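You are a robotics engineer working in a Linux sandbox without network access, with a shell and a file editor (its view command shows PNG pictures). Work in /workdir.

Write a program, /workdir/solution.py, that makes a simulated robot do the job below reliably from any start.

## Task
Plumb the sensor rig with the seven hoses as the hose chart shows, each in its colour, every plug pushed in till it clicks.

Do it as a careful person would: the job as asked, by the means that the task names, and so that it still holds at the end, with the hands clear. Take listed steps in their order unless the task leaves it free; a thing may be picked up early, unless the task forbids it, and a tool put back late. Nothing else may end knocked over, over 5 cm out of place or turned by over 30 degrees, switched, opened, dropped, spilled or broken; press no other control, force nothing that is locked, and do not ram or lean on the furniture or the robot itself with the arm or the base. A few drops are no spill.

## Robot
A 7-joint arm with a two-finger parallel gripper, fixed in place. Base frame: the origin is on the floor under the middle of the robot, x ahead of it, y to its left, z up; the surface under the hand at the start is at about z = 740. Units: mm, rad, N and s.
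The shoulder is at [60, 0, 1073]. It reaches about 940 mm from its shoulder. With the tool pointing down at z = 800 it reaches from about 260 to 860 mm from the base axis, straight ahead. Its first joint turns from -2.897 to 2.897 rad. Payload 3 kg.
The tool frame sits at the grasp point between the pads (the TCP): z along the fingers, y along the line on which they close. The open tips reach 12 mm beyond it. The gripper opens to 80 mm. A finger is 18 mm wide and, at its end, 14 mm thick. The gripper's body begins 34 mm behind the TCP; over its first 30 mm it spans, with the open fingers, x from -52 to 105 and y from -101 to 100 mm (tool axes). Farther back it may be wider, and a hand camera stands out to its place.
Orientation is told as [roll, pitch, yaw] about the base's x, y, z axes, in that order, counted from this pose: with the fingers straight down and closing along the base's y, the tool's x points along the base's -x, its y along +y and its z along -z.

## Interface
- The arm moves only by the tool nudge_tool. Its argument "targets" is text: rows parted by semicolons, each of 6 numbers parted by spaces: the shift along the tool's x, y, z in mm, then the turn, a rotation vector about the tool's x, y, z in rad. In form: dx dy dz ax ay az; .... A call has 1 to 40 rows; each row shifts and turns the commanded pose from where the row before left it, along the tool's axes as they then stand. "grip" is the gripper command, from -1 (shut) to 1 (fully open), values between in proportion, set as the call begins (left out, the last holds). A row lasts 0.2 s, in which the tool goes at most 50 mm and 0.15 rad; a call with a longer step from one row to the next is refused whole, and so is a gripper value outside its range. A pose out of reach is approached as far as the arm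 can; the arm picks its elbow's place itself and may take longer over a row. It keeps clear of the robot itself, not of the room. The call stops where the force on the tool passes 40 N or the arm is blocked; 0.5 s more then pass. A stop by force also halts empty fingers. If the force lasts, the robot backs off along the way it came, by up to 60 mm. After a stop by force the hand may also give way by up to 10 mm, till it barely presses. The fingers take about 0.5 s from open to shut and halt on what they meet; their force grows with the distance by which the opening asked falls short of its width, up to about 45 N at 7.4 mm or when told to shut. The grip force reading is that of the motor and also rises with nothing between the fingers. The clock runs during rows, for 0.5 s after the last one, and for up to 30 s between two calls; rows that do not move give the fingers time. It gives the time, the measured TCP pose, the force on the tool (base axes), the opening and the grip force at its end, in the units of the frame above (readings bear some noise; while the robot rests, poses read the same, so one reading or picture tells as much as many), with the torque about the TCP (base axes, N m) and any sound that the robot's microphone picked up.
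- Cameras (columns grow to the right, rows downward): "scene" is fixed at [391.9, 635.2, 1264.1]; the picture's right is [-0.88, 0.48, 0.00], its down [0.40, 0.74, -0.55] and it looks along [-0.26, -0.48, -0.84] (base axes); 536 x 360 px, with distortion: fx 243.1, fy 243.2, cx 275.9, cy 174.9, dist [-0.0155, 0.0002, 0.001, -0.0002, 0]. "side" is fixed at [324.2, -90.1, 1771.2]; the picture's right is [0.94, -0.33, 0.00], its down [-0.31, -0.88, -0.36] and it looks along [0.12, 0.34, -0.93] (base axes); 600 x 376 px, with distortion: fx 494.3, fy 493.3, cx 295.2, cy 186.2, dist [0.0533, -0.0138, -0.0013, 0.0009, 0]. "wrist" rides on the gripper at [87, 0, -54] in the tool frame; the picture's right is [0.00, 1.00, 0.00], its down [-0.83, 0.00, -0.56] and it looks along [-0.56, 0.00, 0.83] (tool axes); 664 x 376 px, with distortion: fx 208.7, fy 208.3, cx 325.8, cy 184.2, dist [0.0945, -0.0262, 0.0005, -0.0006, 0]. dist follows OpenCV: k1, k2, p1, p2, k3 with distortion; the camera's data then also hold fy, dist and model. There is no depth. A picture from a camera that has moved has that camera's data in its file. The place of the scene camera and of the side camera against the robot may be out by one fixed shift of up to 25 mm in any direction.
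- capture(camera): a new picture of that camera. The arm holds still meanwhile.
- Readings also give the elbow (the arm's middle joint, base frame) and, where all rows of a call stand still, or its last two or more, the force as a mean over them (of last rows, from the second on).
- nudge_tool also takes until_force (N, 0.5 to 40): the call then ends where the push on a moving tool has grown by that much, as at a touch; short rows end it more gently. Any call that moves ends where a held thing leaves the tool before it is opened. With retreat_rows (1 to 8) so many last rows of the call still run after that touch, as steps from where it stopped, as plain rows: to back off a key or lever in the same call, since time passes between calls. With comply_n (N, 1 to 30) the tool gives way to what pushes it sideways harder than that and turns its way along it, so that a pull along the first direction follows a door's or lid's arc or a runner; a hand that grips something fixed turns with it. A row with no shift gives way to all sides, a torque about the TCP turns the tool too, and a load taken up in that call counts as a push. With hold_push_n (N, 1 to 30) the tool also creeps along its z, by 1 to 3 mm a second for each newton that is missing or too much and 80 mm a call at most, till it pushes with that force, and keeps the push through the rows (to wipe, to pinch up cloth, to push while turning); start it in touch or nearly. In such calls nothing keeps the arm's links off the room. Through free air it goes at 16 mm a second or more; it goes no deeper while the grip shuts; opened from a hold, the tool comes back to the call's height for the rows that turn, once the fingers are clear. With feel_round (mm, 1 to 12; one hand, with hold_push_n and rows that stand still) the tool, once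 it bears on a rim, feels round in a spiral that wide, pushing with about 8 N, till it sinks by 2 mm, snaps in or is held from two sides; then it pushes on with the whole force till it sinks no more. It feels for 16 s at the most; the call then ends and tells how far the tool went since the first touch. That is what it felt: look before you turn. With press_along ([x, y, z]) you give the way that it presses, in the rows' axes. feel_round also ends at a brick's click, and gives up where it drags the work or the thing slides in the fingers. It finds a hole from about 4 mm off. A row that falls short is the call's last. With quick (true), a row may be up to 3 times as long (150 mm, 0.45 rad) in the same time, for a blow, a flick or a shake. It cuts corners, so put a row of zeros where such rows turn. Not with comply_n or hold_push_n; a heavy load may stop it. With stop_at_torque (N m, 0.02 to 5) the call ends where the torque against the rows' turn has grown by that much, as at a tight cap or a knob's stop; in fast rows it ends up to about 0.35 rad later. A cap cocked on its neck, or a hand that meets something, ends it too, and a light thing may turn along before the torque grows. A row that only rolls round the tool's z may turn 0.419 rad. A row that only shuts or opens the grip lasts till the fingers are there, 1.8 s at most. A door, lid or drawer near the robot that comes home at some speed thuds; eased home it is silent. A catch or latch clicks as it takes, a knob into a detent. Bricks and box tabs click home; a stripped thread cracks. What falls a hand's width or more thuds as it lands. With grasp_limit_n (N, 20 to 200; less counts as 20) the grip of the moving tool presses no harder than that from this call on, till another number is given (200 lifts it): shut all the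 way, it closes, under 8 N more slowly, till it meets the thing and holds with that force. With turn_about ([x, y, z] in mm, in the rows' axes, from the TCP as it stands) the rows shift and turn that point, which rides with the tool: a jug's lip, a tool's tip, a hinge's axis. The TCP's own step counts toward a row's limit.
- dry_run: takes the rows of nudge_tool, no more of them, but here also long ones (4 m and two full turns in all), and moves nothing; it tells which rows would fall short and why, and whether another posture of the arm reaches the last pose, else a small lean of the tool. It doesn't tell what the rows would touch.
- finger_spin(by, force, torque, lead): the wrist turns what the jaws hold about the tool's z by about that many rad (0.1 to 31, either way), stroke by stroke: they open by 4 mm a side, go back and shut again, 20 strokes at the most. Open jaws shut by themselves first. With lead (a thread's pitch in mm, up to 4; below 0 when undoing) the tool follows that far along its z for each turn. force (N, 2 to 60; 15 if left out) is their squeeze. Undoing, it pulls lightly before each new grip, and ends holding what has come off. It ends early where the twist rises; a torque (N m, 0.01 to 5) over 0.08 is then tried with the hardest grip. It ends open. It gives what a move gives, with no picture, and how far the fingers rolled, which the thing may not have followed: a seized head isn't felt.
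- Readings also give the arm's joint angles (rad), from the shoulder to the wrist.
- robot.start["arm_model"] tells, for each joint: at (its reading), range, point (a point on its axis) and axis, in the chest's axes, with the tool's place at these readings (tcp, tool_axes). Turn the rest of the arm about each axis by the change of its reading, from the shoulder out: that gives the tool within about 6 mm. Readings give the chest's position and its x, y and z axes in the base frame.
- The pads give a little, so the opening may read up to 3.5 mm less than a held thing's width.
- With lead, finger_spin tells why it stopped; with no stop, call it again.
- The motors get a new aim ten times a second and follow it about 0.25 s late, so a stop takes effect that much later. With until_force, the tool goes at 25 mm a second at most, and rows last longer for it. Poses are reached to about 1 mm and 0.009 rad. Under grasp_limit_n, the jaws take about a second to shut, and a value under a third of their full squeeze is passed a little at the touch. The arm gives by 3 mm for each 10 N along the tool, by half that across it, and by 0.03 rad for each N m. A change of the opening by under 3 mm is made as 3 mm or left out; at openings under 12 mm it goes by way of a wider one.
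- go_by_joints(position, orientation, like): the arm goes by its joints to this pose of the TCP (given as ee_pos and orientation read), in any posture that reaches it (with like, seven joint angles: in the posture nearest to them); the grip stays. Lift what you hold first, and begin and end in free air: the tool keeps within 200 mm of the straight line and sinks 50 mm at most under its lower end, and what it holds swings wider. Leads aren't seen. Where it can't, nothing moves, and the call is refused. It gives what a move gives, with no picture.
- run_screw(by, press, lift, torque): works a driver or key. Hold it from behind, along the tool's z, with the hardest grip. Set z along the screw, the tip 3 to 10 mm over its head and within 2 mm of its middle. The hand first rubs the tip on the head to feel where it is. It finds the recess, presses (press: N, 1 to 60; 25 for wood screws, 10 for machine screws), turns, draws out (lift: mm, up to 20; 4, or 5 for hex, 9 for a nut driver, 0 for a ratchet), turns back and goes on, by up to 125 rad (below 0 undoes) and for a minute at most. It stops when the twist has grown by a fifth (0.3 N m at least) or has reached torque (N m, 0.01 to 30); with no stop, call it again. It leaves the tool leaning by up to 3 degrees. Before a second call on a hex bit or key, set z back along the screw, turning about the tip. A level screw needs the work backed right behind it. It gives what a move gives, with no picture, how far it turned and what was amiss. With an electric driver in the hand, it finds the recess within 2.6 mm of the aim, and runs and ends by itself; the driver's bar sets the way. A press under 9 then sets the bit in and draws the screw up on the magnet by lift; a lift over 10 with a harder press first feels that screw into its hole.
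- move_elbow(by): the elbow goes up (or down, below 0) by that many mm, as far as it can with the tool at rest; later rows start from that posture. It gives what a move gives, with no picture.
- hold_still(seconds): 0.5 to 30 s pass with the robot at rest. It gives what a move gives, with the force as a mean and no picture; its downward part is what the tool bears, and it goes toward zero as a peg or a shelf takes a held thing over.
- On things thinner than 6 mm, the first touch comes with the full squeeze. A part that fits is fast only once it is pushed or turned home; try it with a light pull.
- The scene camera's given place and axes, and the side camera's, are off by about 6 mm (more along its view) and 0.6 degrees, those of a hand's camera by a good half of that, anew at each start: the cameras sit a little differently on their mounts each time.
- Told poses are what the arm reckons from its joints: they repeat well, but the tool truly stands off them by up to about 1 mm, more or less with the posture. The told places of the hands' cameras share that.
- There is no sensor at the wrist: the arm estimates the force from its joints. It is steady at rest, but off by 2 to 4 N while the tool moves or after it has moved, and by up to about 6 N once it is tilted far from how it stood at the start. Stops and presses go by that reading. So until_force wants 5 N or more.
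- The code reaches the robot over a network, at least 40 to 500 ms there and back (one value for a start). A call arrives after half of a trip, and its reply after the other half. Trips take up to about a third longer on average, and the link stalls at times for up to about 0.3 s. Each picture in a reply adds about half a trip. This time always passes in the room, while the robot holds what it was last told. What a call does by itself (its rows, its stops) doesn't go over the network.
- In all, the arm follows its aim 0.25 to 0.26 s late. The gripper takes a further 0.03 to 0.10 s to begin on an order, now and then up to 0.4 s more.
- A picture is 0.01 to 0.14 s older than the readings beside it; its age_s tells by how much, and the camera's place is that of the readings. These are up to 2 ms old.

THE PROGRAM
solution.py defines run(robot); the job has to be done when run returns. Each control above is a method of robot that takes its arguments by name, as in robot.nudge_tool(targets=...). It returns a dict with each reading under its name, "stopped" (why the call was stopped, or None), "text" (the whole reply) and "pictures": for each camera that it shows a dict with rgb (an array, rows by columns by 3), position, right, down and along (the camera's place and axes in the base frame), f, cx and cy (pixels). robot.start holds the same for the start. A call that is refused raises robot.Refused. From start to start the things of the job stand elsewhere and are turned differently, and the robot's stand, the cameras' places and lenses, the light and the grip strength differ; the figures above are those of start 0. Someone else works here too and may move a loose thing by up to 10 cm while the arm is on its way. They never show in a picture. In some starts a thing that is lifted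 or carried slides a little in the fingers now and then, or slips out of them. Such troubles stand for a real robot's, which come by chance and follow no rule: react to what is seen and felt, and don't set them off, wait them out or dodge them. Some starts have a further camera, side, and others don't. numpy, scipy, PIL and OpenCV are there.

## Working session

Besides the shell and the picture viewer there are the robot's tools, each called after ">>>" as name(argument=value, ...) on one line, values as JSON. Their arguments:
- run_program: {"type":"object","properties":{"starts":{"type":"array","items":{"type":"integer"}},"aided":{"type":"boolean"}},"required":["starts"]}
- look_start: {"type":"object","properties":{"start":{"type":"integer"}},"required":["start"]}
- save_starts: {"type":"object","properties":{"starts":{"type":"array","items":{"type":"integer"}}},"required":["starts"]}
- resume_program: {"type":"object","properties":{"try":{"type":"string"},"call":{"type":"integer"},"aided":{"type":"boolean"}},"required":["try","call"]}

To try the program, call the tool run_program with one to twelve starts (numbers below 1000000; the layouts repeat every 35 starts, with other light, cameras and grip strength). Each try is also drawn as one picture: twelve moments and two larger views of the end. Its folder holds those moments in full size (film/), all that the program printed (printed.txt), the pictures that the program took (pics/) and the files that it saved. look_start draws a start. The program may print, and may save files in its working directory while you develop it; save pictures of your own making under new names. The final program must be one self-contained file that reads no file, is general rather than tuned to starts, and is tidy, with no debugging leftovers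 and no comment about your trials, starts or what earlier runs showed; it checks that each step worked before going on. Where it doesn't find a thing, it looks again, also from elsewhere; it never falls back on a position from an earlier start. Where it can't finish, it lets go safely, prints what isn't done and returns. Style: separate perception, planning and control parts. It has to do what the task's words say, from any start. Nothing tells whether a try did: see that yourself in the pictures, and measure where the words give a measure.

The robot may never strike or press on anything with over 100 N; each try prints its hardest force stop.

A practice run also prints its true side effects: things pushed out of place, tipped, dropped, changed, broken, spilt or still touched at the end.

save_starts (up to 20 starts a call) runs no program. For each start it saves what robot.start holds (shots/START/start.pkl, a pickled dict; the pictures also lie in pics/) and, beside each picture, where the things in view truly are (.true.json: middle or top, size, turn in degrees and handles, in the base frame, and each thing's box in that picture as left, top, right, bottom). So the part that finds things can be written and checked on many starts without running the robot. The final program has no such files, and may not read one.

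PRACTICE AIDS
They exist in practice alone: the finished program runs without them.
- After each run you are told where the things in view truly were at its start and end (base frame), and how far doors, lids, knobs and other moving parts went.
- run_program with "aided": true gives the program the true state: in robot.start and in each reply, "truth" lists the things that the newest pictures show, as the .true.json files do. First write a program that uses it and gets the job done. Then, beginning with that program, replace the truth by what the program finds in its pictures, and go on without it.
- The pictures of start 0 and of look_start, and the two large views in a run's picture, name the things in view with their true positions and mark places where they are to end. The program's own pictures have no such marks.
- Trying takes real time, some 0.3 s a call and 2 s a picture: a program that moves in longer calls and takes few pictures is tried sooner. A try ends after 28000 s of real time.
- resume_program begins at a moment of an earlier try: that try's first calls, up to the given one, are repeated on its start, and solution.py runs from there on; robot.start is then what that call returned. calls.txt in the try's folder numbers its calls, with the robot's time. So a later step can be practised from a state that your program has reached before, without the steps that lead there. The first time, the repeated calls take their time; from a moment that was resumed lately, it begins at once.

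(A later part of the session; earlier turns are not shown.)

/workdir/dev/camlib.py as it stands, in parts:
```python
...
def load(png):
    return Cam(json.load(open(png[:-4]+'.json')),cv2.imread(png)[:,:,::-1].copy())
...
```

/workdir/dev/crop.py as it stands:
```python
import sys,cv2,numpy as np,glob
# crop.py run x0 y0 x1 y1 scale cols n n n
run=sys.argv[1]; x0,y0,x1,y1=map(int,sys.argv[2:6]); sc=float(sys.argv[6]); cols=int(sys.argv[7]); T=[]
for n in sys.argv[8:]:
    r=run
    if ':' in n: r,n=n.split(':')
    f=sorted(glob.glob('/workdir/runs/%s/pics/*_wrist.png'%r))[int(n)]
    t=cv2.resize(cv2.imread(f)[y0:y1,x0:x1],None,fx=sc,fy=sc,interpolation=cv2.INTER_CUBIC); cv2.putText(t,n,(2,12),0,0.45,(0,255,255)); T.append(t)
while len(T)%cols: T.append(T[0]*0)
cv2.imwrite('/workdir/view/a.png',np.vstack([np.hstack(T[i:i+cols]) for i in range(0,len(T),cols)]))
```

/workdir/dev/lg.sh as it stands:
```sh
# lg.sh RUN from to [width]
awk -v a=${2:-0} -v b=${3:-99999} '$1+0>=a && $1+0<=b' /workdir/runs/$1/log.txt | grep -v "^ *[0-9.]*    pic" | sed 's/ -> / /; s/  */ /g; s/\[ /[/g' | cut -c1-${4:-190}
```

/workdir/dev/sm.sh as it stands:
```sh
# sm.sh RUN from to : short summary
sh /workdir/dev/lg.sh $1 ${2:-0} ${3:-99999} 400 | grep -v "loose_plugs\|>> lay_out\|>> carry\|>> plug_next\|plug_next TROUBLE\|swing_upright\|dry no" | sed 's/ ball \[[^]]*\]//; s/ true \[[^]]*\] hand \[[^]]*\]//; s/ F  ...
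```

View /workdir/runs/016_start12/film.png

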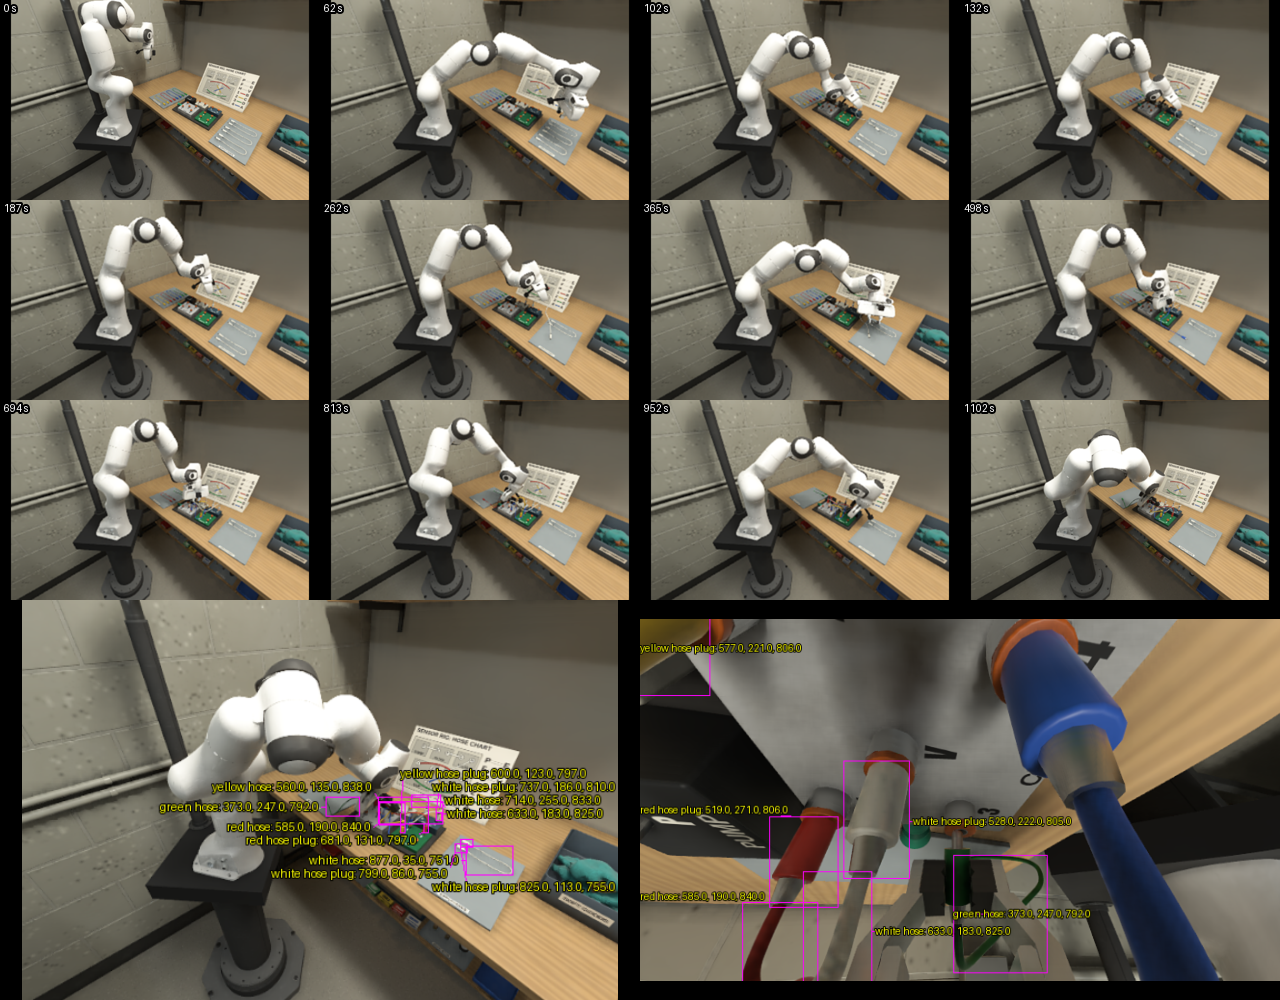

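```bash
cd /workdir && sh dev/sm.sh 016_start12 | grep -v "^ *File\|^    \|Traceback" | head -70; nproc; free -g; cat dev/kin.py
```

```text
 82.2 pick Plug([-18 -297 14] h87 r0 s1.00)
 95.1 >> insert [G  h150 t35))] call 50 | sight slide 0.7 y 0.9 0.57 p0.79 pic 15 | g -0.1 31) tilt 26 | f True 1.7 1.0 -0.6 0.5 1.0 1.8 tilt 22 | CLICK t3
 154.2 #89 Pose([97 -130 79] h150 t40) F [3.2, 1.7, 11.5] 11.5 
 178.3 pick Plug([54 -348 14] h262 r0 s1.00)
 187.0 >> insert [F  h130 t20))] call 108 | sight slide 0.0 y 0.4 0.64 p0.89 pic 20 | g -0.6 48) tilt 29 | f True 1.2 2.1 tilt 28 | CLICK t4
 248.1 pick Plug([-108 -295 14] h86 r0 s0.99)
 261.9 >> insert [H  h130 t30))] call 152 | sight slide 0.3 y 1.0 0.53 p0.89 pic 25 | g -0.2 36) tilt 25 | f False -0.2 1.6 0.3 0.5 0.5 1.4 1.3 0.3 0.3 tilt 26 | sight slide -0.1 y -0.6 0.53 p0.90 pic 26 | g 0.2 35) tilt 26 | f True 1.5 2.6 tilt 24 | CLICK t4
 372.9 pick Plug([-39 -333 14] h210 r0 s0.99)
 380.8 >> insert [V  h120 t20))] call 228 | sight slide 0.1 y 0.6 0.53 p0.90 pic 31 | g -0.1 45) tilt 26 | f True 1.3 1.0 -0.5 1.2 1.4 1.8 tilt 20 | CLICK t0
 461.4 pick Plug([99 167 14] h261 r0 s1.00)
 481.0 >> insert [A  h80 t20))] call 287 | sight slide -0.5 y 0.6 0.81 p0.92 pic 36 | g -0.2 46) | f True 1.3 0.3 1.6 2.6 | CLICK
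 548.6 pick Plug([-74 -315 14] h268 r0 s0.90)
 556.9 >> insert [4  h130 t20))] call 333 | sight slide -0.6 y 1.3 0.80 p0.90 pic 41 | g -0.4 47) | f True 2.8 | CLICK
 613.1 pick Plug([-81 191 14] h262 r0 s1.00)
 632.1 >> insert [C  h50 t20))] call 375 | sight slide -0.2 y 0.8 0.60 p0.91 pic 46 | g 0.4 43) tilt 25 | f True 2.3 tilt 24 | CLICK t2
 680.8 pick Plug([-120 -300 14] h211 r0 s0.91)
 690.0 >> insert [2  h60 t20))] call 411 | sight slide 0.9 y 0.7 0.65 p0.91 pic 51 | g 0.1 44) tilt 25 | f True 2.3 tilt 24 | CLICK t1
 748.5 pick Plug([-10 182 14] h262 r0 s0.99)
 760.9 >> insert [1  h270 t20))] call 454 | sight slide -1.0 y 0.0 0.80 p0.53 pic 56 | g -0.2 46) tilt 26 | f False 0.3 0.0 1.0 -0.3 1.7 -0.1 0.0 1.6 0.3 tilt 27 | sight slide 0.0 y -0.2 0.81 p0.90 pic 57 | g 0.3 44) tilt 27 | f True 1.1 2.1 tilt 24 | CLICK t5
 865.7 pick Plug([-35 241 14] h82 r0 s0.94)
 876.0 >> insert [B  h270 t20))] call 528 | sight slide -2.8 y 0.1 0.86 p0.88 pic 62 | g -4.5 70) tilt 25 | f True - tilt 25
 918.9 push_home False tilt 29 F [1.8 -1.1 28.6] 9@24 10@22 14@21 21@21 23@21 25@20 24@20 24@20 27@21 25@20 29@20 28@20 28@20 29@2 | sight slide -3.3 y -0.5 0.75 p0.90 pic 63 | g - - -1.8 59) tilt 25 | f False 0.0 0.1 0.1 0.2 0.2 0.2 0.3 0.2 0.2 tilt 26 | sight slide 1.6 y 0.6 0.82 p0.89 pic 64 | g 1.7 49) tilt 26 | f True 0.7 0.2 1.3 -0.1 2.0 tilt 21 | CLICK t4
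1063.0 pick Plug([134 163 14] h262 r0 s0.93)
1075.4 >> insert [3  h280 t20))] call 656 | sight slide -1.3 y -0.2 0.83 p0.90 pic 69 | g 0.2 44)
 try: _run(_R(robot))
 ~~~~^^^^^^^^^^^
 plumber.plumb(colour, ports)
 ~~~~~~~~~~~~~^^^^^^^^^^^^^^^
 self.plug_next(colour, ports)
 ~~~~~~~~~~~~~~^^^^^^^^^^^^^^^
 try: r=fn(*a,**k)
 ~~^^^^^^^^
 self.insert(name, insertion)
 ~~~~~~~~~~~^^^^^^^^^^^^^^^^^
 try: r=fn(*a,**k)
 ~~^^^^^^^^
 if self.gauge_tip(port, camera, facing, side) and self.f(port, facing):
 ~~~~~~~~~~~~~~^^^^^^^^^^^^^^
 try: r=fn(s,*a)
 ~~^^^^^^
 depth = self.touch(self.holding, point, facing, 2.5, 5)
 r=_touch(s,*a); _S['t'].append('-' if r is None else '%.1f'%r); return r
 if arm.feel(pose.shifted(UP * -below), speed=5, force=6):
 ~~~~~~~~^^^^^^^^^^^^^^^^^^^^^^^^^^^^^^^^^^^^^^^^^^^^^
 return not self._send(self._rows(poses, speed * 0.2, 0.05), poses[-1].position, until_force=force, **options)
 ~~~~~~~~~~^^^^^^^^^^^^^^^^^^^^^^^^^^^^^^^^^^^^^^^^^^^^^^^^^^^^^^^^^^^^^^^^^^^^^^^^^^^^^^^^^^^^^^^^
 self.reading = self.robot.nudge_tool(targets=self._text(rows[first:first + 40]), **options)
 ~~~~~~~~~~~~~~~~~~~~~^^^^^^^^^^^^^^^^^^^^^^^^^^^^^^^^^^^^^^^^^^^^^^^^^^^^^^^
 if r['time_s']>_S['cap']: raise _Cap
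 ^^^^^^^^^^
<run_path>._Cap

2
               total        used        free      shared  buff/cache   available
Mem:               3           0           3           0           0           3
Swap:              0           0           0
import numpy as np
from scipy.spatial.transform import Rotation as Rot
def rodr(k,t):
    K=np.array([[0,-k[2],k[1]],[k[2],0,-k[0]],[-k[1],k[0],0]]); return np.eye(3)+np.sin(t)*K+(1-np.cos(t))*K@K
class Kin:
    def __init__(s,start):
        m=start['arm_model']; o=np.array(start['chest position'])
        s.q0=np.array(m['at']); s.lim=np.array(m['range']); s.pt=np.array(m['point'])+o
        s.ax=np.array(m['axis']); s.ax/=np.linalg.norm(s.ax,axis=1,keepdims=True)
        s.tcp=np.array(m['tcp'])+o; u,_,vt=np.linalg.svd(np.array(m['tool_axes']).T); s.R=u@vt
    def fk(s,q):
        R=np.eye(3); t=np.zeros(3); P=[];A=[]
        for i in range(7):
            P.append(R@s.pt[i]+t); A.append(R@s.ax[i])
            Ri=rodr(s.ax[i],q[i]-s.q0[i]); t=t+R@(s.pt[i]-Ri@s.pt[i]); R=R@Ri
        return R@s.tcp+t,R@s.R,np.array(P),np.array(A)
    def ik(s,p,R,q,it=60,margin=0.05):
        q=np.array(q,float); lo,hi=s.lim[:,0]+margin,s.lim[:,1]-margin
        for _ in range(it):
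            pp,RR,P,A=s.fk(q)
            e=np.r_[(p-pp)/300,Rot.from_matrix(R@RR.T).as_rotvec()]
            if np.abs(e).max()<3e-4: return q,True
            J=np.vstack([np.cross(A,pp-P).T/300,A.T])
            dq=J.T@np.linalg.solve(J@J.T+1e-3*np.eye(6),e)
            sat=((q>=hi)&(dq>0))|((q<=lo)&(dq<0))
            if sat.any():
                J[:,sat]=0; dq=J.T@np.linalg.solve(J@J.T+1e-3*np.eye(6),e)
            q=np.clip(q+dq*min(1,0.4/np.abs(dq).max()),lo,hi)
        return q,False
```

```bash
cd /workdir && for r in 016_start5 016_start19; do echo == $r; sh dev/sm.sh $r | grep -v "^ *File\|^ [a-z~^_r]\|Traceback\|_Cap" | cut -c1-330 | head -60; done
```

```text
== 016_start5

 70.4 pick Plug([61 -286 14] h89 r0 s0.97)
 80.9 >> insert [G  h129 t20))] call 50 | sight slide -0.2 y -1.0 0.65 p0.91 pic 15 | g 0.1 45) tilt 25 | f False 1.0 1.7 -0.5 1.1 0.5 1.5 -0.5 -0.8 -0.7 tilt 19 | sight slide 0.3 y -0.1 0.63 p0.91 pic 16 | g -0.3 46) tilt 20 | f True -0.3 2.0 tilt 20 | CLICK t1
 165.9 pick Plug([129 -368 14] h288 r0 s1.00)
 174.6 >> insert [F  h129 t20))] call 122 | sight slide -0.8 y -0.7 0.62 p0.92 pic 21 | g 0.2 44) tilt 25 | f True 0.6 2.0 tilt 22 | CLICK t4
 224.7 pick Plug([-28 -285 14] h90 r0 s0.90)
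 235.7 >> insert [H  h129 t20))] call 165 | sight slide 0.7 y -0.8 0.54 p0.91 pic 26 | g 1.2 39) tilt 29 | f True 1.3 2.7 tilt 27 | CLICK t0
 282.7 pick Plug([109 -407 14] h282 r0 s1.00)
 291.6 >> insert [V  h119 t20))] call 205 | sight slide -1.6 y -0.6 0.59 p0.91 pic 31 | g 0.1 44) tilt 29 | f False 1.5 0.0 0.5 0.5 1.3 0.4 -0.1 1.6 0.0 tilt 28 | sight slide -0.2 y -1.1 0.55 p0.92 pic 32 | g -0.1 45) tilt 29 | f False 1.5 0.1 0.3 1.6 0.2 1.3 0.3 0.5 1.8 tilt 28 | sight slide -0.5 y -0.3 0.53 p0.92 pic 33 | g 0.
 420.2 pick Plug([34 209 14] h265 r0 s1.00)
 437.4 >> insert [A  h79 t20))] call 317
 439.3 insert TROUBLE a pose was out of reach Pose([28 -122 101] h80 t20)
 439.3 plan_set_down Plug([61 -319 14] h35 r0 s0.00)
 448.5 set_down None
 466.5 pick Plug([44 -338 14] h86 r0 s0.80)
 477.1 >> insert [A  h129 t30))] call 345 | sight slide -1.2 y -0.9 0.72 p0.88 pic 42 | g 0.1 34) | f True 1.6 1.2 0.1 1.6 0.9 3.0 | CLICK
 535.5 pick Plug([72 -270 14] h237 r0 s0.96)
 535.5 plan_set_down Plug([26 -319 14] h269 r0 s0.00)
 544.3 set_down None
 563.2 pick Plug([29 -313 14] h241 r0 s0.86)
 571.6 >> insert [4  h129 t25))] call 414 | sight slide -7.4 y -0.5 0.70 p0.91 pic 50 | g -1.1 51) | f False -0.1 0.2 0.8 0.2 -0.1 0.1 0.2 1.5 0.3 | sight slide 1.1 y -0.0 0.78 p0.89 pic 51 | g 1.4 38) | f True 0.8 0.0 1.4 1.8 1.8 0.1 2.0 | CLICK
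 691.5 pick Plug([-109 222 14] h264 r0 s1.00)
 707.8 >> insert [C  h99 t20))] call 515 | sight slide -1.1 y -0.4 0.74 p0.91 pic 56 | g -0.0 45) tilt 26 | f True 2.0 tilt 24 | CLICK t1
 751.2 pick Plug([-12 -305 14] h232 r0 s0.83)
 759.7 >> insert [2  h59 t20))] call 554 | sight slide -3.3 y 0.4 0.70 p0.87 pic 61 | g -0.7 49) tilt 26 | f False 0.9 0.1 1.3 0.6 1.3 -0.1 0.0 1.0 1.0 tilt 24 | sight slide -0.2 y -0.3 0.72 p0.88 pic 62 | g -0.1 50) tilt 25 | f True 1.9 tilt 22 | CLICK t5
 842.9 pick Plug([-37 215 14] h265 r0 s1.00)
 854.4 >> insert [1  h319 t20))] call 625 | sight slide -2.1 y 1.1 0.80 p0.91 pic 67 | g 0.2 44) tilt 25 | f True 2.5 tilt 24 | CLICK t1
 897.9 pick Plug([-41 181 14] h66 r0 s0.95)
 907.4 >> insert [B  h269 t20))] call 661 | sight slide 11.2 y 0.4 0.61 p0.81 pic 72 | g 0.3 44) tilt 18 | f True 1.9 tilt 18
 943.7 push_home False tilt 11 F [3.1 -4.1 29.6] 18@36 21@36 22@36 21@36 26@36 25@35 26@34 25@35 25@35 28@35 28@33 29@34 25@34 29@ | sight slide -0.6 y -0.2 0.57 p0.91 pic 73 | g - - 3.1 42) tilt 8 | f True 2.7 tilt 8
 981.6 push_home False tilt 68 F [-0.7 -0.1 11.5] 11@27 17@27 18@26 22@25 21@25 12@18 | sight slide -9.8 y -0.0 0.56 p0.91 pic 74 | g - - -4.6 75) tilt 68 | f True - tilt 68
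1015.7 push_home False tilt 82 F [3.4 -2. 13.8] 3@18 10@17 12@16 14@14
1017.1 insert TROUBLE the plug did not click into port B Pose([29 -183 73] h269 t20)
1017.1 plan_set_down Plug([-35 227 14] h109 r0 s0.00)
1023.9 #742 Pose([-35 223 88] h110 t-69) F [-0.9, -3.0, 9.2] 11.6 pop, pop, thud stopped in row 28: the force on the tool passed i
1023.9 set_down TROUBLE stopped in row 28: the force on the tool passed i
1030.4 unfold None
1046.0 pick TROUBLE a pose was out of reach Pose([-60 232 46] h13 t-45)
1057.0 unfold None
1069.7 pick TROUBLE a pose was out of reach Pose([-64 232 62] h11 t-45)
1090.5 pick TROUBLE a pose was out of reach Pose([-63 234 59] h11 t-45)

== 016_start19

 68.8 pick Plug([-42 -282 14] h92 r0 s0.76)
 80.3 >> insert [G  h129 t20))] call 50 | sight slide -1.9 y 0.0 0.50 p0.92 pic 15 | g -0.5 48) tilt 26 | f True 1.1 1.9 tilt 22 | CLICK t1
 130.3 pick Plug([23 -346 14] h239 r0 s1.00)
 138.0 >> insert [F  h129 t25))] call 92 | sight slide -0.4 y 0.4 0.60 p0.91 pic 20 | g -0.6 44) tilt 22 | f True 1.5 2.0 tilt 19 | CLICK t5
 189.6 pick Plug([-132 -287 14] h94 r0 s0.74)
 207.1 >> insert [H  h349 t15))] call 137 | sight slide -0.2 y 1.0 0.49 p0.92 pic 25 | g 0.6 42) tilt 31 | f True 0.8 0.6 -0.9 -0.1 1.0 2.8 tilt 29
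 257.3 push_home False tilt 23 F [-2.1 3.9 5.7] 20@26 23@26 22@26 22@26 24@26 24@26 25@25 23@25 25@25 27@25 28@25 26@25 28@25 6@26 | sight slide -3.1 y -1.1 0.43 p0.92 pic 26
 269.8 insert TROUBLE a pose was out of reach Pose([104 -210 110] h348 t14)
 269.8 plan_set_down Plug([-70 -308 14] h303 r0 s0.00)
 277.9 set_down None
 299.8 pick Plug([-67 -294 14] h283 r0 s1.00)
 316.3 >> insert [H  h129 t20))] call 214 | sight slide -1.5 y 0.1 0.50 p0.92 pic 31 | g -0.7 48) tilt 13 | f True 2.0 tilt 13 | CLICK t4
 361.3 pick Plug([8 -377 14] h209 r0 s1.00)
 368.5 >> insert [V  h119 t20))] call 254 | sight slide 10.8 y -0.5 0.48 p0.93 pic 36
 389.8 gauge_tip False - - -  45) tilt 27 | sight slide 6.6 y 0.9 0.51 p0.92 pic 37
 411.1 gauge_tip False - - -  45) tilt 27 | sight slide -2.2 y -0.0 0.55 p0.93 pic 38
 432.6 gauge_tip False - - -  45) tilt 27
 434.0 insert TROUBLE the plug did not click into port V Pose([3 -17 125] h119 t20)
 434.0 plan_set_down Plug([-84 -292 14] h209 r0 s0.00)
 443.3 set_down None
 462.3 pick Plug([-59 -278 14] h247 r0 s1.00)
 470.1 >> insert [V  h119 t30))] call 323 | sight slide 0.1 y 0.5 0.44 p0.88 pic 43 | g 1.8 23) tilt 29 | f True 0.2 1.4 0.4 0.6 0.3 1.9 tilt 31 | CLICK t1
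 519.0 pick TROUBLE the blue plug cannot be reached Pose([-145 233 203] h193 t-12)
 528.0 pick TROUBLE the blue plug cannot be reached Pose([-103 258 203] h147 t-12)
 536.1 pick TROUBLE the blue plug cannot be reached Pose([-146 233 203] h193 t-12)
 544.8 pick TROUBLE the blue plug cannot be reached Pose([-103 258 203] h148 t-12)
 553.1 pick TROUBLE the blue plug cannot be reached Pose([-145 234 203] h193 t-12)
 560.9 pick TROUBLE the blue plug cannot be reached Pose([-106 232 203] h192 t-12)
 581.7 pick Plug([-201 214 14] h270 r0 s0.98)
 599.9 >> insert [C  h99 t20))] call 522 | sight slide -1.5 y 0.3 0.73 p0.92 pic 60 | g -0.2 46) tilt 25 | f False 1.0 1.1 -0.6 1.1 -0.3 1.5 -0.2 -0.7 -0.7 tilt 20 | sight slide -0.0 y 0.6 0.73 p0.92 pic 61 | g -0.8 50) tilt 22 | f True 1.8 2.2 tilt 18 | CLICK t2
 685.3 pick Plug([-89 -266 14] h193 r0 s0.97)
 692.1 >> insert [2  h89 t25))] call 595 | sight slide -2.4 y -0.0 0.64 p0.91 pic 66 | g -0.4 43) tilt 22 | f False 1.4 -0.2 0.2 1.1 0.0 1.6 -0.5 -0.5 -0.4 tilt 20 | sight slide -0.1 y 0.4 0.67 p0.93 pic 67 | g -0.6 47) tilt 20 | f True 1.8 tilt 18 | CLICK t5
 786.9 pick Plug([-129 214 14] h269 r0 s0.98)
 806.5 >> insert [B  h79 t15))] call 676 | sight slide -2.1 y 1.0 0.89 p0.93 pic 72 | g -2.1 54) tilt 30 | f False 0.4 1.0 1.3 0.7 0.4 1.0 1.2 1.6 1.5 tilt 31 | sight slide 0.0 y -0.3 0.85 p0.92 pic 73 | g 1.0 50) tilt 31 | f False 0.4 0.5 0.3 0.6 0.1 -0.3 -0.3 0.0 0.4 tilt 28 | sight slide 0.1 y 0.7 0.88 p0.92 pic 74 | g -0.0 5
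 934.3 insert TROUBLE the plug did not click into port B Pose([26 -179 90] h80 t15)
 934.3 plan_set_down Plug([-72 -293 14] h80 r0 s0.00)
 943.0 set_down None
 960.8 pick Plug([-68 -290 14] h101 r0 s0.95)
 972.0 >> insert [B  h79 t15))] call 801 | sight slide -1.3 y 0.8 0.81 p0.93 pic 79 | g -1.0 49) tilt 15 | f True 0.4 1.4 0.1 1.1 0.5 2.2 tilt 13
1026.6 push_home False tilt 7 F [-1.8 9.8 31.8] 12@25 19@25 21@24 23@24 22@24 27@24 25@23 26@23 25@23 28@23 26@22 27@22 30@23 29@2
1028.0 #846 Pose([30 -168 67] h79 t11) F [6.1, -1.1, -12.2] 11.9  | sight slide 0.5 y 0.2 0.67 p0.92 pic 80
1048.1 gauge_tip False - - -  75) tilt 9 | sight slide -0.0 y 0.3 0.65 p0.91 pic 81 | g - - -0.2 56) tilt 9
```

```bash
cd /workdir && grep -h "dry no" runs/016_*/log.txt | sed 's/^ *[0-9.]* *//' | cut -c1-200 | sed 's/[0-9][0-9]*/N/g' | sort | uniq -c | sort -rn | head; grep "dry no" runs/016_start19/log.txt | head -14 | cut -c1-230
```

```text
     32 dry no would fall short: row N, N, N, N (row N: joint N at its end (N is at the shoulder); short by N.N mm and N.N rad; another posture of the arm reaches the last pose)
     22 dry no would fall short: row N, N, N (row N: joint N at its end (N is at the shoulder); short by N.N mm and N.N rad; another posture of the arm reaches the last pose)
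     18 dry no would fall short: row N, N, N, N, N (row N: joint N at its end (N is at the shoulder); short by N.N mm and N.N rad; another posture of the arm reaches the last pose)
     16 dry no would fall short: row N (row N: joint N at its end (N is at the shoulder); short by N.N mm and N.N rad; another posture of the arm reaches the last pose)
      9 dry no would fall short: row N, N (row N: joint N at its end (N is at the shoulder); short by N.N mm and N.N rad; another posture of the arm reaches the last pose)
      2 dry no would fall short: row N, N (row N: joint N, N at its end (N is at the shoulder); short by N.N mm and N.N rad; another posture of the arm reaches the last pose)
      1 dry no would fall short: row N (row N: joint N, N at its end (N is at the shoulder); short by N.N mm and N.N rad; another posture of the arm reaches the last pose)
 299.8    dry no would fall short: row 7, 8 (row 7: joint 1, 7 at its end (1 is at the shoulder); short by 11.0 mm and 0.209 rad; another posture of the arm reaches the last pose)
 299.8    dry no would fall short: row 7, 8 (row 7: joint 1, 7 at its end (1 is at the shoulder); short by 8.0 mm and 0.157 rad; another posture of the arm reaches the last pose)
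 299.8    dry no would fall short: row 8 (row 8: joint 1, 7 at its end (1 is at the shoulder); short by 106.0 mm and 0.017 rad; another posture of the arm reaches the last pose)
 517.7    dry no would fall short: row 1 (row 1: joint 1 at its end (1 is at the shoulder); short by 71.0 mm and 0.0 rad; another posture of the arm reaches the last pose)
 517.7    dry no would fall short: row 1 (row 1: joint 1 at its end (1 is at the shoulder); short by 29.0 mm and 0.0 rad; another posture of the arm reaches the last pose)
 519.0    dry no would fall short: row 1, 2, 3, 4 (row 1: joint 1 at its end (1 is at the shoulder); short by 20.0 mm and 0.314 rad; another posture of the arm reaches the last pose)
 519.0    dry no would fall short: row 1, 2, 3, 4 (row 1: joint 1 at its end (1 is at the shoulder); short by 19.0 mm and 0.297 rad; another posture of the arm reaches the last pose)
 519.0    dry no would fall short: row 1, 2, 3 (row 1: joint 1 at its end (1 is at the shoulder); short by 35.0 mm and 0.506 rad; another posture of the arm reaches the last pose)
 519.0    dry no would fall short: row 1, 2, 3, 4 (row 1: joint 1 at its end (1 is at the shoulder); short by 20.0 mm and 0.367 rad; another posture of the arm reaches the last pose)
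 519.0    dry no would fall short: row 1, 2, 3, 4 (row 1: joint 1 at its end (1 is at the shoulder); short by 17.0 mm and 0.262 rad; another posture of the arm reaches the last pose)
 519.0    dry no would fall short: row 1, 2, 3 (row 1: joint 1 at its end (1 is at the shoulder); short by 34.0 mm and 0.471 rad; another posture of the arm reaches the last pose)
 519.0    dry no would fall short: row 1, 2, 3, 4 (row 1: joint 1 at its end (1 is at the shoulder); short by 19.0 mm and 0.332 rad; another posture of the arm reaches the last pose)
 519.0    dry no would fall short: row 1, 2, 3 (row 1: joint 1 at its end (1 is at the shoulder); short by 34.0 mm and 0.454 rad; another posture of the arm reaches the last pose)
 519.0    dry no would fall short: row 1, 2, 3 (row 1: joint 1 at its end (1 is at the shoulder); short by 30.0 mm and 0.471 rad; another posture of the arm reaches the last pose)
```

```bash
cd /workdir && sed -n '1,3p;400,403p' runs/016_start19/calls.txt | cut -c1-300; ls runs/016_start19/pics | head -5; cat runs/016_start19/pics/$(ls runs/016_start19/pics | grep wrist.json | sed -n 40p); grep -h "dry no" runs/016_*/log.txt | grep -o "joint [0-9, ]* at" | sort | uniq -c; python3 - <<'E'
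import pickle
s=pickle.load(open('/workdir/shots/0/start.pkl','rb'))
print(s['arm_model'])
E
sh dev/lg.sh 016_start5 425 450 | head -20; sh dev/lg.sh 016_start19 255 272 250
```

```text
1 2.4 s nudge_tool
2 2.4 s dry_run
3 4.5 s nudge_tool
400 530.7 s dry_run
401 530.8 s dry_run
402 530.8 s dry_run
403 530.9 s dry_run
000_scene.json
000_scene.png
000_side.json
000_side.png
000_wrist.json
{"position": [520.4, 5.8, 1014.4], "right": [-0.0833, 0.9965, -0.008], "down": [0.9223, 0.0801, 0.378], "along": [0.3773, 0.0241, -0.9258], "f": 208.7, "cx": 325.8, "cy": 184.2, "fy": 208.3, "dist": [0.0945, -0.0262, 0.0005, -0.0006, 0], "model": "radial", "age_s": 0.027}     96 joint 1 at
      3 joint 1, 7 at
      1 joint 7 at
{'at': [1.04371, -0.24609, 0.01466, 2.55342, 0.00733, 0.83305, 1.0561], 'range': [[-2.86234, 2.86234], [-1.72788, 1.72788], [-2.86234, 2.86234], [0.10472, 3.03687], [-2.86234, 2.86234], [-0.57596, 3.12414], [-3.64774, 2.07694]], 'point': [[60.0, 0.0, 0.0], [60.0, 0.0, 0.0], [21.3, -66.5, 306.5], [60.5, 3.2, 326.6], [227.9, 299.0, 129.7], [227.9, 299.0, 129.7], [271.4, 375.7, 22.8]], 'axis': [[0.0, 0.0, 1.0], [-0.8642, 0.5031, 0.0], [-0.1225, -0.2105, 0.9699], [-0.8713, 0.4908, -0.0036], [0.3656, 0.6442, -0.6718], [-0.8688, 0.4951, 0.0019], [-0.0011, 0.0019, -1.0]], 'slides': [False, False, False, False, False, False, False], 'tcp': [271.2, 375.9, -77.2], 'tool_axes': [[-1.0, 0.0032, 0.0011], [0.0032, 1.0, 0.0019], [-0.0011, 0.0019, -1.0]]}
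 437.4 >> insert [A Ins(Pose([28 -121 74] h79 t20))] call 317
 439.3 insert TROUBLE a pose was out of reach Pose([28 -122 101] h80 t20)
 439.3 plug_next TROUBLE a pose was out of reach Pose([28 -122 101] h80 t20)
 439.3 plan_set_down Plug([61 -319 14] h35 r0 s0.00)
 448.5 set_down None
 257.3 push_home False ball [-7.2 -3.5 -3.8] true [-7.8 -1.2 17.3] hand [-4.8 -1.3 9.6] tilt 23 F [-2.1 3.9 5.7] 20@26 23@26 22@26 22@26 24@26 24@26 25@25 23@25 25@25 27@25 28@25 26@25 28@25 6@26
 259.6 sight slide -3.1 y -1.1 score 0.43 port 0.92 [-0.3 0.5 0. ] pic 26
 269.8 insert TROUBLE a pose was out of reach Pose([104 -210 110] h348 t14)
 269.8 plug_next TROUBLE a pose was out of reach Pose([104 -210 110] h348 t14)
 269.8 plan_set_down Plug([-70 -308 14] h303 r0 s0.00)
```

```bash
cd /workdir && python3 - <<'E'
import cv2,glob,numpy as np
fs=sorted(glob.glob('/workdir/runs/016_start19/film/*'))
print(len(fs),fs[:14])
E
```

```text
12 ['/workdir/runs/016_start19/film/00_0s.png', '/workdir/runs/016_start19/film/01_52s.png', '/workdir/runs/016_start19/film/02_93s.png', '/workdir/runs/016_start19/film/03_133s.png', '/workdir/runs/016_start19/film/04_186s.png', '/workdir/runs/016_start19/film/05_267s.png', '/workdir/runs/016_start19/film/06_376s.png', '/workdir/runs/016_start19/film/07_521s.png', '/workdir/runs/016_start19/film/08_714s.png', '/workdir/runs/016_start19/film/09_840s.png', '/workdir/runs/016_start19/film/10_982s.png', '/workdir/runs/016_start19/film/11_1100s.png']
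```

View /workdir/runs/016_start19/film.png

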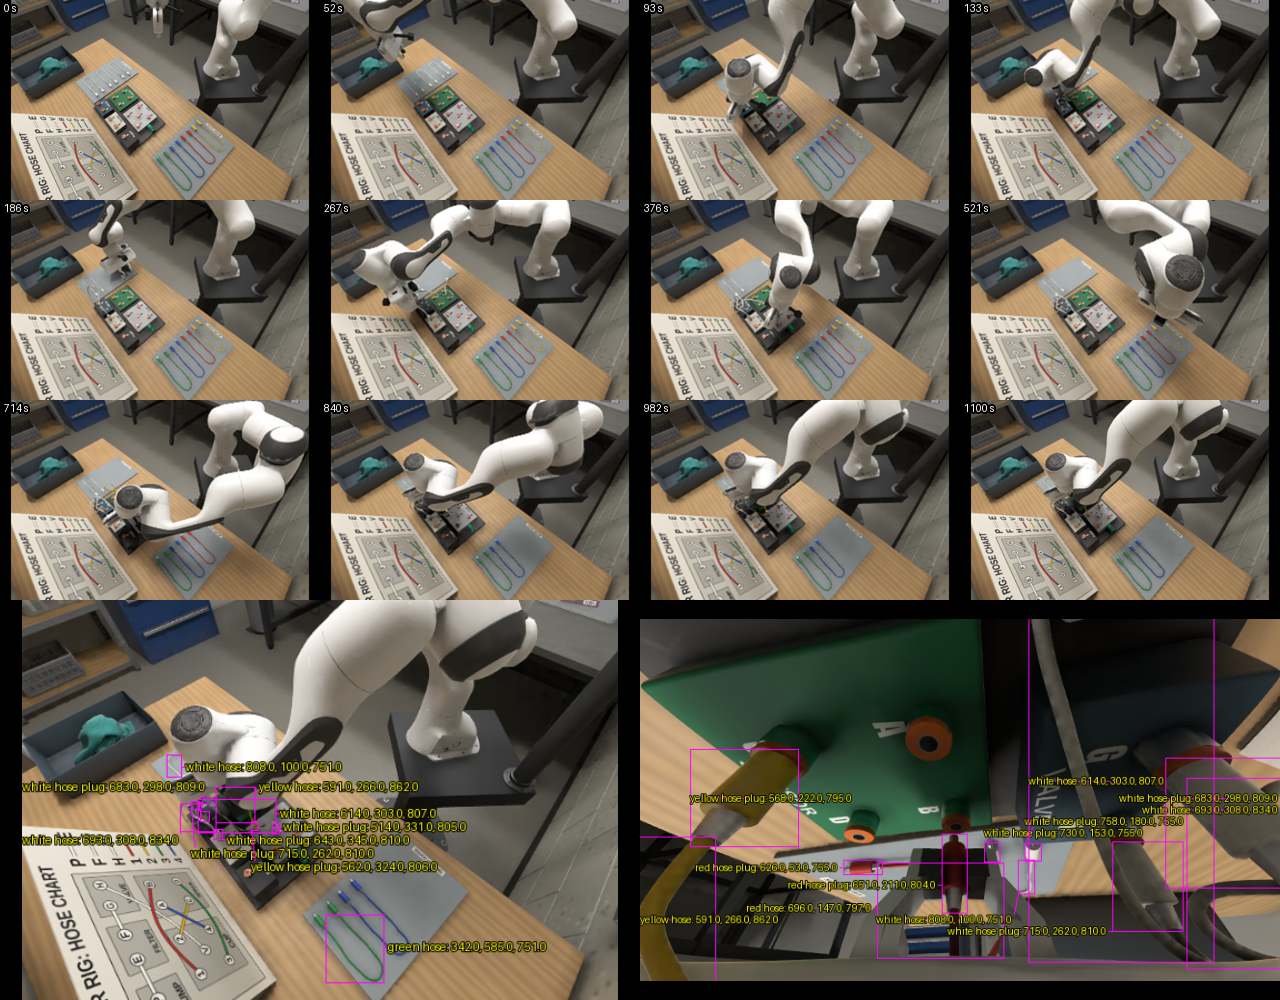

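```bash
cd /workdir && for r in 016_start12 016_start19 016_start5; do grep -h "find_hole True\|swing_upright\|push_home" runs/$r/log.txt | sed 's/  */ /g; s/\[ /[/g; s/find_hole True/f/; s/swing_upright None/s/; s/push_home/p/' | cut -c1-200 | head -30; done
```

```text
 131.6 f 1.7 1.0 -0.6 0.5 1.0 1.8 ball [0.5 -1.1 0.8] true [-6.6 1.1 15.7] hand [0.8 -1.4 12.1] tilt 22 F [1.4 -0.9 3.7] 
 137.3 s ball [1.3 -0.4 0.5] true [2. 1.2 17.7] hand [-1.8 -0.7 13.9] tilt 1 F [-1.7 -0.6 7. ] 
 153.0 p True ball [-0.6 -0.8 -7. ] true [2. 1.2 10.7] hand [-2. -1.2 13.2] tilt 3 F [1.4 -2. 24. ] 13@27 17@26 20@25 22@25 22@25 23@25 25@24 27@24 21@24 21@22 24@20
 205.6 f 1.2 2.1 ball [1.8 -0.4 0.5] true [-7.9 1.2 14.7] hand [-4.3 -1.1 14.7] tilt 28 F [0.4 0.2 2.1] 
 211.3 s ball [1.4 0.1 -0.3] true [-0.9 1.2 16.7] hand [-7. -0.7 14.8] tilt 5 F [-3.4 0.6 6. ] 
 221.5 p True ball [0.8 0.2 -7.1] true [0.1 1.2 10.7] hand [-6.9 -0.6 14. ] tilt 4 F [1.2 3.4 19.6] 13@27 18@27 19@26 21@25 24@26 23@25 20@21
 330.2 f 1.5 2.6 ball [0.8 -0.7 -0. ] true [-7. 0.6 15.7] hand [-0.7 -0.9 11.4] tilt 24 F [-2.2 -0. 1.3] 
 336.4 s ball [-0.8 -0.7 0. ] true [0. 0.6 17.7] hand [-3. -0.9 13.4] tilt 2 F [-5.3 2.8 3.9] 
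 348.0 p True ball [-0.5 1.2 -6.6] true [0. 1.6 10.7] hand [-3.2 -0.1 14. ] tilt 4 F [1.6 3.4 23. ] 11@27 17@26 18@25 21@24 22@25 24@24 24@23 23@21
 416.1 f 1.3 1.0 -0.5 1.2 1.4 1.8 ball [0.9 1.4 0.8] true [-6.5 2.3 16.7] hand [-1.8 -0.3 11.6] tilt 20 F [0. -0.2 2. ] 
 421.8 s ball [1.6 1.8 -0.9] true [1.6 2.7 16.7] hand [-5.1 -0.3 13.5] tilt 4 F [-4.1 0.2 7.2] 
 434.7 p True ball [1.2 1.1 -8. ] true [-0.4 2.3 9.7] hand [-5.6 -0.6 13.6] tilt 0 F [-2.3 2.6 19. ] 15@26 19@25 21@25 25@25 22@25 21@24 28@23 25@23 19@21
 507.8 f 1.3 0.3 1.6 2.6 ball [-1. 0. -0.] F [0.2 -0.3 1.5] 
 514.0 s ball [-0.9 -0.4 -1.2] F [-3.9 -0.3 6. ] 
 521.4 p True ball [-0.8 -0.4 -6.4] F [-1.3 3.4 21.8] 15@25 17@25 19@24 19@22 22@22
 570.3 f 2.8 ball [-1.5 0.5 -0.2] F [1.3 -0.6 2.9] 
 576.1 s ball [-1.3 0.5 -1. ] F [-2.5 0.3 7.3] 
 586.4 p True ball [-1.3 0.2 -8.1] F [-1.2 2.1 19.9] 15@26 20@25 24@24 22@24 22@24 22@23 20@19
 645.6 f 2.3 ball [0.2 -0.8 0.3] true [-9.3 -0.1 15.7] hand [-3. 0.1 11.7] tilt 24 F [0.6 0.9 0.5] 
 651.3 s ball [-0.2 -1. -1.4] true [-1.2 -0.5 16.7] hand [-6.4 0.3 13.1] tilt 2 F [-1.2 2.2 5.4] 
 657.1 p True ball [-0.2 -0.5 -6.8] true [-1.1 0.5 11.7] hand [-6.3 -0.2 12.7] tilt 2 F [-2.8 6.1 17.3] 15@25 19@25 22@23 17@21
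 703.7 f 2.3 ball [-0.7 0.3 0.3] true [-9.3 0.9 15.7] hand [-1.9 -0. 12.7] tilt 24 F [1.6 0.8 1.4] 
 709.5 s ball [-0.6 -0.2 -1.3] true [-1.7 1.3 16.7] hand [-5.9 -0.9 14.3] tilt 1 F [-4.3 0.6 5.5] 
 722.3 p True ball [1.2 -0.3 -7.6] true [-2. 0.4 11.7] hand [-7.2 0. 13.1] tilt 1 F [-0.5 6.2 19.6] 15@27 18@26 22@25 24@25 23@25 22@25 25@24 28@24 20@22
 825.8 f 1.1 2.1 ball [0.7 -1.5 0.5] true [-6.9 -2.4 15.7] hand [-2.3 0.7 11.2] tilt 24 F [-0.2 -0.7 1.9] 
 832.1 s ball [1.8 -1.5 -1.8] true [2.3 -2.5 16.7] hand [-5.3 0.8 11.5] tilt 3 F [-5.5 -3.6 8.5] 
 840.8 p True ball [2.5 -2.5 -7.7] true [2.3 -2.5 10.7] hand [-5.8 -0.2 11.8] tilt 5 F [-4.1 -7.1 22.5] 17@24 19@24 21@23 22@23 19@21 22@20
 889.5 f - ball [-0.7 1. -1.1] true [2.4 0.9 17.7] hand [-2.7 0.3 10.8] tilt 25 F [-0. -0.9 5.6] 
 894.7 s ball [-1.2 1.4 -1.6] true [2.4 0.9 17.7] hand [-2.4 0.7 10.2] tilt 25 F [0.2 -0.7 5.9] 
 918.9 p False ball [2.7 3.2 -8.9] true [4.7 2.8 11.7] hand [-3. 0.6 9.2] tilt 29 F [1.8 -1.1 28.6] 9@24 10@22 14@21 21@21 23@21 25@20 24@20 24@20 27@21 25@20 29@20 28@20 28@20 29@20 32@19 32@19 29@20
 94.9 f 1.1 1.9 ball [0.1 -0.4 0.7] true [-6.1 -0.6 16.3] hand [-2.6 0.2 10.8] tilt 22 F [1.3 -2.3 1.8] 
 100.3 s ball [-0.6 -0.2 0.4] true [-0.1 -0.6 18.3] hand [-5.3 0.4 11.4] tilt 4 F [-3.5 -0.8 4.4] 
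 108.6 p True ball [-0.3 -0.3 -6.9] true [0.9 -0.4 10.3] hand [-5.4 0.1 12. ] tilt 1 F [2.4 3.1 19.1] 10@26 15@25 18@24 21@24 22@24 26@24 19@19
 152.9 f 1.5 2.0 ball [0.6 -0.4 0.6] true [-5.7 -0.3 16.3] hand [-1.5 0.3 12. ] tilt 19 F [-1. -1.9 1. ] 
 157.9 s ball [0.4 -0. 0.4] true [1.4 -0.1 18.3] hand [-3.8 0.5 12.6] tilt 1 F [-2.2 -1. 4. ] 
 166.2 p True ball [0.2 -0.1 -6.2] true [2.4 0.1 11.3] hand [-3.6 0.1 12.8] tilt 5 F [0.7 3.3 21.1] 10@27 15@26 20@25 21@25 23@25 21@22 21@21
 236.2 f 0.8 0.6 -0.9 -0.1 1.0 2.8 ball [1.4 -0.3 -0.2] true [-9. 0.7 15.3] hand [-2.7 0. 10.5] tilt 29 F [-1.2 1.1 3.5] 
 241.2 s ball [-7.1 -3.6 -3.2] true [-6.1 -2.2 17.3] hand [-5.2 -0.5 10.4] tilt 18 F [-4.2 18.1 10.5] 
 257.3 p False ball [-7.2 -3.5 -3.8] true [-7.8 -1.2 17.3] hand [-4.8 -1.3 9.6] tilt 23 F [-2.1 3.9 5.7] 20@26 23@26 22@26 22@26 24@26 24@26 25@25 23@25 25@25 27@25 28@25 26@25 28@25 6@26
 327.4 f 2.0 ball [0.2 -0.4 0.6] true [-3.8 -0.7 17.3] hand [-1. 0.4 9.7] tilt 13 F [2.4 -2.1 1.3] 
 332.3 s ball [-2.3 -0.3 -0.1] true [1.2 0.1 18.3] hand [-2.8 -0.3 10.3] tilt 0 F [-5.7 -1.5 4. ] 
 341.8 p True ball [-2.4 1.3 -7.6] true [1. 1.1 11.3] hand [-3.1 0.3 9.9] tilt 4 F [-2.3 2.3 21.4] 11@26 15@25 17@24 22@23 22@23 20@22 25@21 21@19
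 499.4 f 0.2 1.4 0.4 0.6 0.3 1.9 ball [1.5 0.4 0.7] true [-10.2 0.3 16.3] hand [-0.5 0.5 9.3] tilt 31 F [3.3 -2.2 0.6] 
 503.9 s ball [0.3 0.5 -2.6] true [1.1 1.3 17.3] hand [-3.4 -0.2 12.4] tilt 2 F [-2.5 0.3 6. ] 
 510.0 p True ball [0.5 0.6 -9.7] true [0.2 0.9 10.3] hand [-4. 0.2 12.6] tilt 1 F [-3.1 0. 18.2] 14@25 18@24 22@23 18@21 18@19
 654.8 f 1.8 2.2 ball [0.4 -1. 0.4] true [-5.9 -0.1 17.3] hand [-3.6 -0. 10.7] tilt 18 F [2.7 -0.7 1.3] 
 660.2 s ball [-0.3 -0.7 0.1] true [0.5 0. 18.3] hand [-5.1 0.1 11.4] tilt 1 F [-3.1 1.1 4.6] 
 666.2 p True ball [-0.1 -0.8 -6.9] true [-0.9 0.2 11.3] hand [-6.2 -0.1 11.9] tilt 2 F [-0.6 4.1 17.7] 12@26 18@24 20@24 18@22 18@20
 742.5 f 1.8 ball [-1.7 -0.2 0.8] true [-6.5 -0.3 17.3] hand [-3. 0.5 10.2] tilt 18 F [-0.2 1.1 2. ] 
 748.0 s ball [-3.1 0.2 0.6] true [-1.7 0.8 18.3] hand [-4.3 -0.3 10.7] tilt 5 F [-4.6 0.9 5.9] 
 763.1 p True ball [-1. -0.1 -6.3] true [-0.9 0.2 11.3] hand [-4.4 0.1 10.9] tilt 5 F [2.3 9.4 25.6] 13@24 18@24 20@23 24@23 23@24 24@23 26@22 26@22 24@22 27@21 28@20 26@21 26@20
1002.4 f 0.4 1.4 0.1 1.1 0.5 2.2 ball [0.4 -0.6 0.4] true [-4.4 0.2 18.3] hand [-0.8 0. 8.3] tilt 13 F [1.7 1.6 2.1] 
1006.8 s ball [-0.9 -0.6 -1.8] true [3.7 0.1 18.3] hand [-2.4 0.1 9. ] tilt 7 F [-4.3 0.4 4.5] 
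1026.6 p False ball [0.7 -0.9 -6.8] true [2.3 -0.2 14.3] hand [-4.1 0.1 8.6] tilt 7 F [-1.8 9.8 31.8] 12@25 19@25 21@24 23@24 22@24 27@24 25@23 26@23 25@23 28@23 26@22 27@22 30@23 29@22 29@21 30@22 32
 134.9 f -0.3 2.0 ball [1.4 0.3 0.6] true [-6.2 -1.8 17. ] hand [-2.4 1. 11.5] tilt 20 F [-1.4 -0.1 2.3] 
 140.4 s ball [0.3 -0.1 -0.9] true [0.9 -1.2 17. ] hand [-4.6 -0. 13.1] tilt 1 F [-5.1 0.2 5.4] 
 145.2 p True ball [0.1 0.9 -7.3] true [0.9 -1.2 11. ] hand [-4.6 1. 12.7] tilt 1 F [-1.4 1.8 14. ] 12@26 17@25 18@23 14@21
 188.6 f 0.6 2.0 ball [1.3 0. 0.6] true [-6.8 -0.7 16. ] hand [-2.5 0. 11.3] tilt 22 F [1. -1.3 2. ] 
 193.6 s ball [1.3 0.1 -0.8] true [1. -0.7 18. ] hand [-6. 0.1 11.7] tilt 2 F [-3.7 -1.6 4.9] 
 200.8 p True ball [1.1 -1.1 -7.2] true [1.1 -2.1 11. ] hand [-5.7 0.3 12.2] tilt 4 F [-2.4 4.5 23.5] 14@26 18@25 20@24 20@23 21@22 24@20
 250.2 f 1.3 2.7 ball [2.2 0.2 -0.1] true [-8. -1. 15.] hand [-1.7 0.4 11.7] tilt 27 F [0.1 -2.7 -0.1] 
 255.2 s ball [1.3 0.2 -1.8] true [1.2 -0.9 17. ] hand [-5.4 0.2 13.2] tilt 1 F [-3.3 1.3 8.4] 
 261.3 p True ball [1. 0.2 -7.1] true [1.2 -0.9 12. ] hand [-4.9 0.2 12.6] tilt 0 F [-4.6 0.2 16.4] 15@26 19@25 23@25 23@25 16@22
 390.3 f 0.8 0.3 0.2 2.1 ball [-1.2 1. 0.5] true [-8.5 -1. 16. ] hand [-2.9 -0. 9.9] tilt 27 F [0.6 -0.5 3.5] 
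 395.8 s ball [-1.3 0.9 -1.8] true [-0.4 -1.1 16. ] hand [-5.2 -0. 10.8] tilt 3 F [-5.9 0.4 7.4] 
 398.3 p True ball [-1.1 0.9 -7.3] true [-0.4 -1.1 11. ] hand [-5.6 -0. 10.4] tilt 3 F [-1.4 1.3 13.4] 13@21 13@19
 506.5 f 1.6 1.2 0.1 1.6 0.9 3.0 ball [2.7 -0.2 -0.4] F [1.3 -1.5 1.6] 
 512.0 s ball [2. -0.1 -2.3] F [-3. -2.9 5.6] 
 516.8 p True ball [2.3 0.5 -8.8] F [-1.5 -2.7 18.7] 16@22 20@22 18@19 19@18
 644.3 f 0.8 0.0 1.4 1.8 1.8 0.1 2.0 ball [1. -0.6 0.6] F [-2.8 0.1 1.3] 
 649.9 s ball [2.1 -1.3 -1.3] F [-5.2 1.5 4. ] 
 668.8 p True ball [1.4 0.2 -8.4] F [-6.9 3.9 24.2] 15@20 22@19 24@18 24@19 21@19 26@18 24@17 27@18 24@18 26@17 30@16 27@16 25@16 31@15 32@14 24@13
 718.5 f 2.0 ball [0.4 -0.7 0.6] true [-6.7 -1.9 16. ] hand [-2.2 0.7 11.1] tilt 24 F [0.4 -0.7 1.4] 
 723.9 s ball [-1. -0.4 -0.5] true [-0.5 -1. 17. ] hand [-4.9 0.2 12.4] tilt 4 F [-5.1 0.3 7.3] 
 732.3 p True ball [-0.9 -0.7 -6.9] true [1.5 -1.4 11. ] hand [-4.4 0.2 11.6] tilt 1 F [-1.7 1.7 21.5] 18@25 23@24 24@24 25@24 20@24 23@23 22@20
 810.7 f 1.9 ball [-1.2 -0.5 0.7] true [-6. 0.2 17. ] hand [-3.5 -0.6 9.2] tilt 22 F [-2.5 0.5 2.9] 
 815.8 s ball [-1.8 -0.3 -0.3] true [-1.1 -0.4 17. ] hand [-5.5 0.3 10.3] tilt 6 F [-6.5 0.4 7.2] 
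 820.6 p True ball [-0.9 0.1 -5.6] true [-0.2 0.1 11. ] hand [-5.5 0.2 11. ] tilt 5 F [-2.3 2.6 18.5] 15@23 19@23 18@20 18@19
 865.6 f 2.5 ball [-0.2 0.1 0.1] true [-7.3 1.6 16. ] hand [-2.6 -0.4 9.6] tilt 24 F [0.7 -1.4 2.5] 
 871.0 s ball [-0.9 0. -1.6] true [-0.9 1.7 17. ] hand [-6.1 -0.6 10.6] tilt 1 F [-4.6 -3.3 8. ] 
 875.9 p True ball [-0. 0.8 -7.8] true [-0.1 2.4 10. ] hand [-6. -0.5 11.4] tilt 1 F [-5.8 -4.6 18. ] 19@23 19@22 18@21 18@19
 918.3 f 1.9 ball [0.2 0.2 0.7] true [-8.3 0.6 17. ] hand [5.4 -0. 18.9] tilt 18 F [0. -0.9 2.6] 
 923.8 s ball [1.1 0.7 -2.2] true [1.7 1.6 17. ] hand [1. -0.5 20.9] tilt 9 F [-1.6 0.7 4.1] 
 943.7 p False ball [3.8 1.2 -6.3] true [1.7 1.6 15. ] hand [-0.9 0.1 19.2] tilt 11 F [3.1 -4.1 29.6] 18@36 21@36 22@36 21@36 26@36 25@35 26@34 25@35 25@35 28@35 28@33 29@34 25@34 29@34 32@33 29@33 30
```

```bash
cd /workdir && python3 dev/crop.py 016_start19 246 110 406 290 2.5 3 36 37 38 79 31 016_start12:62
```

```text
(no output)
```

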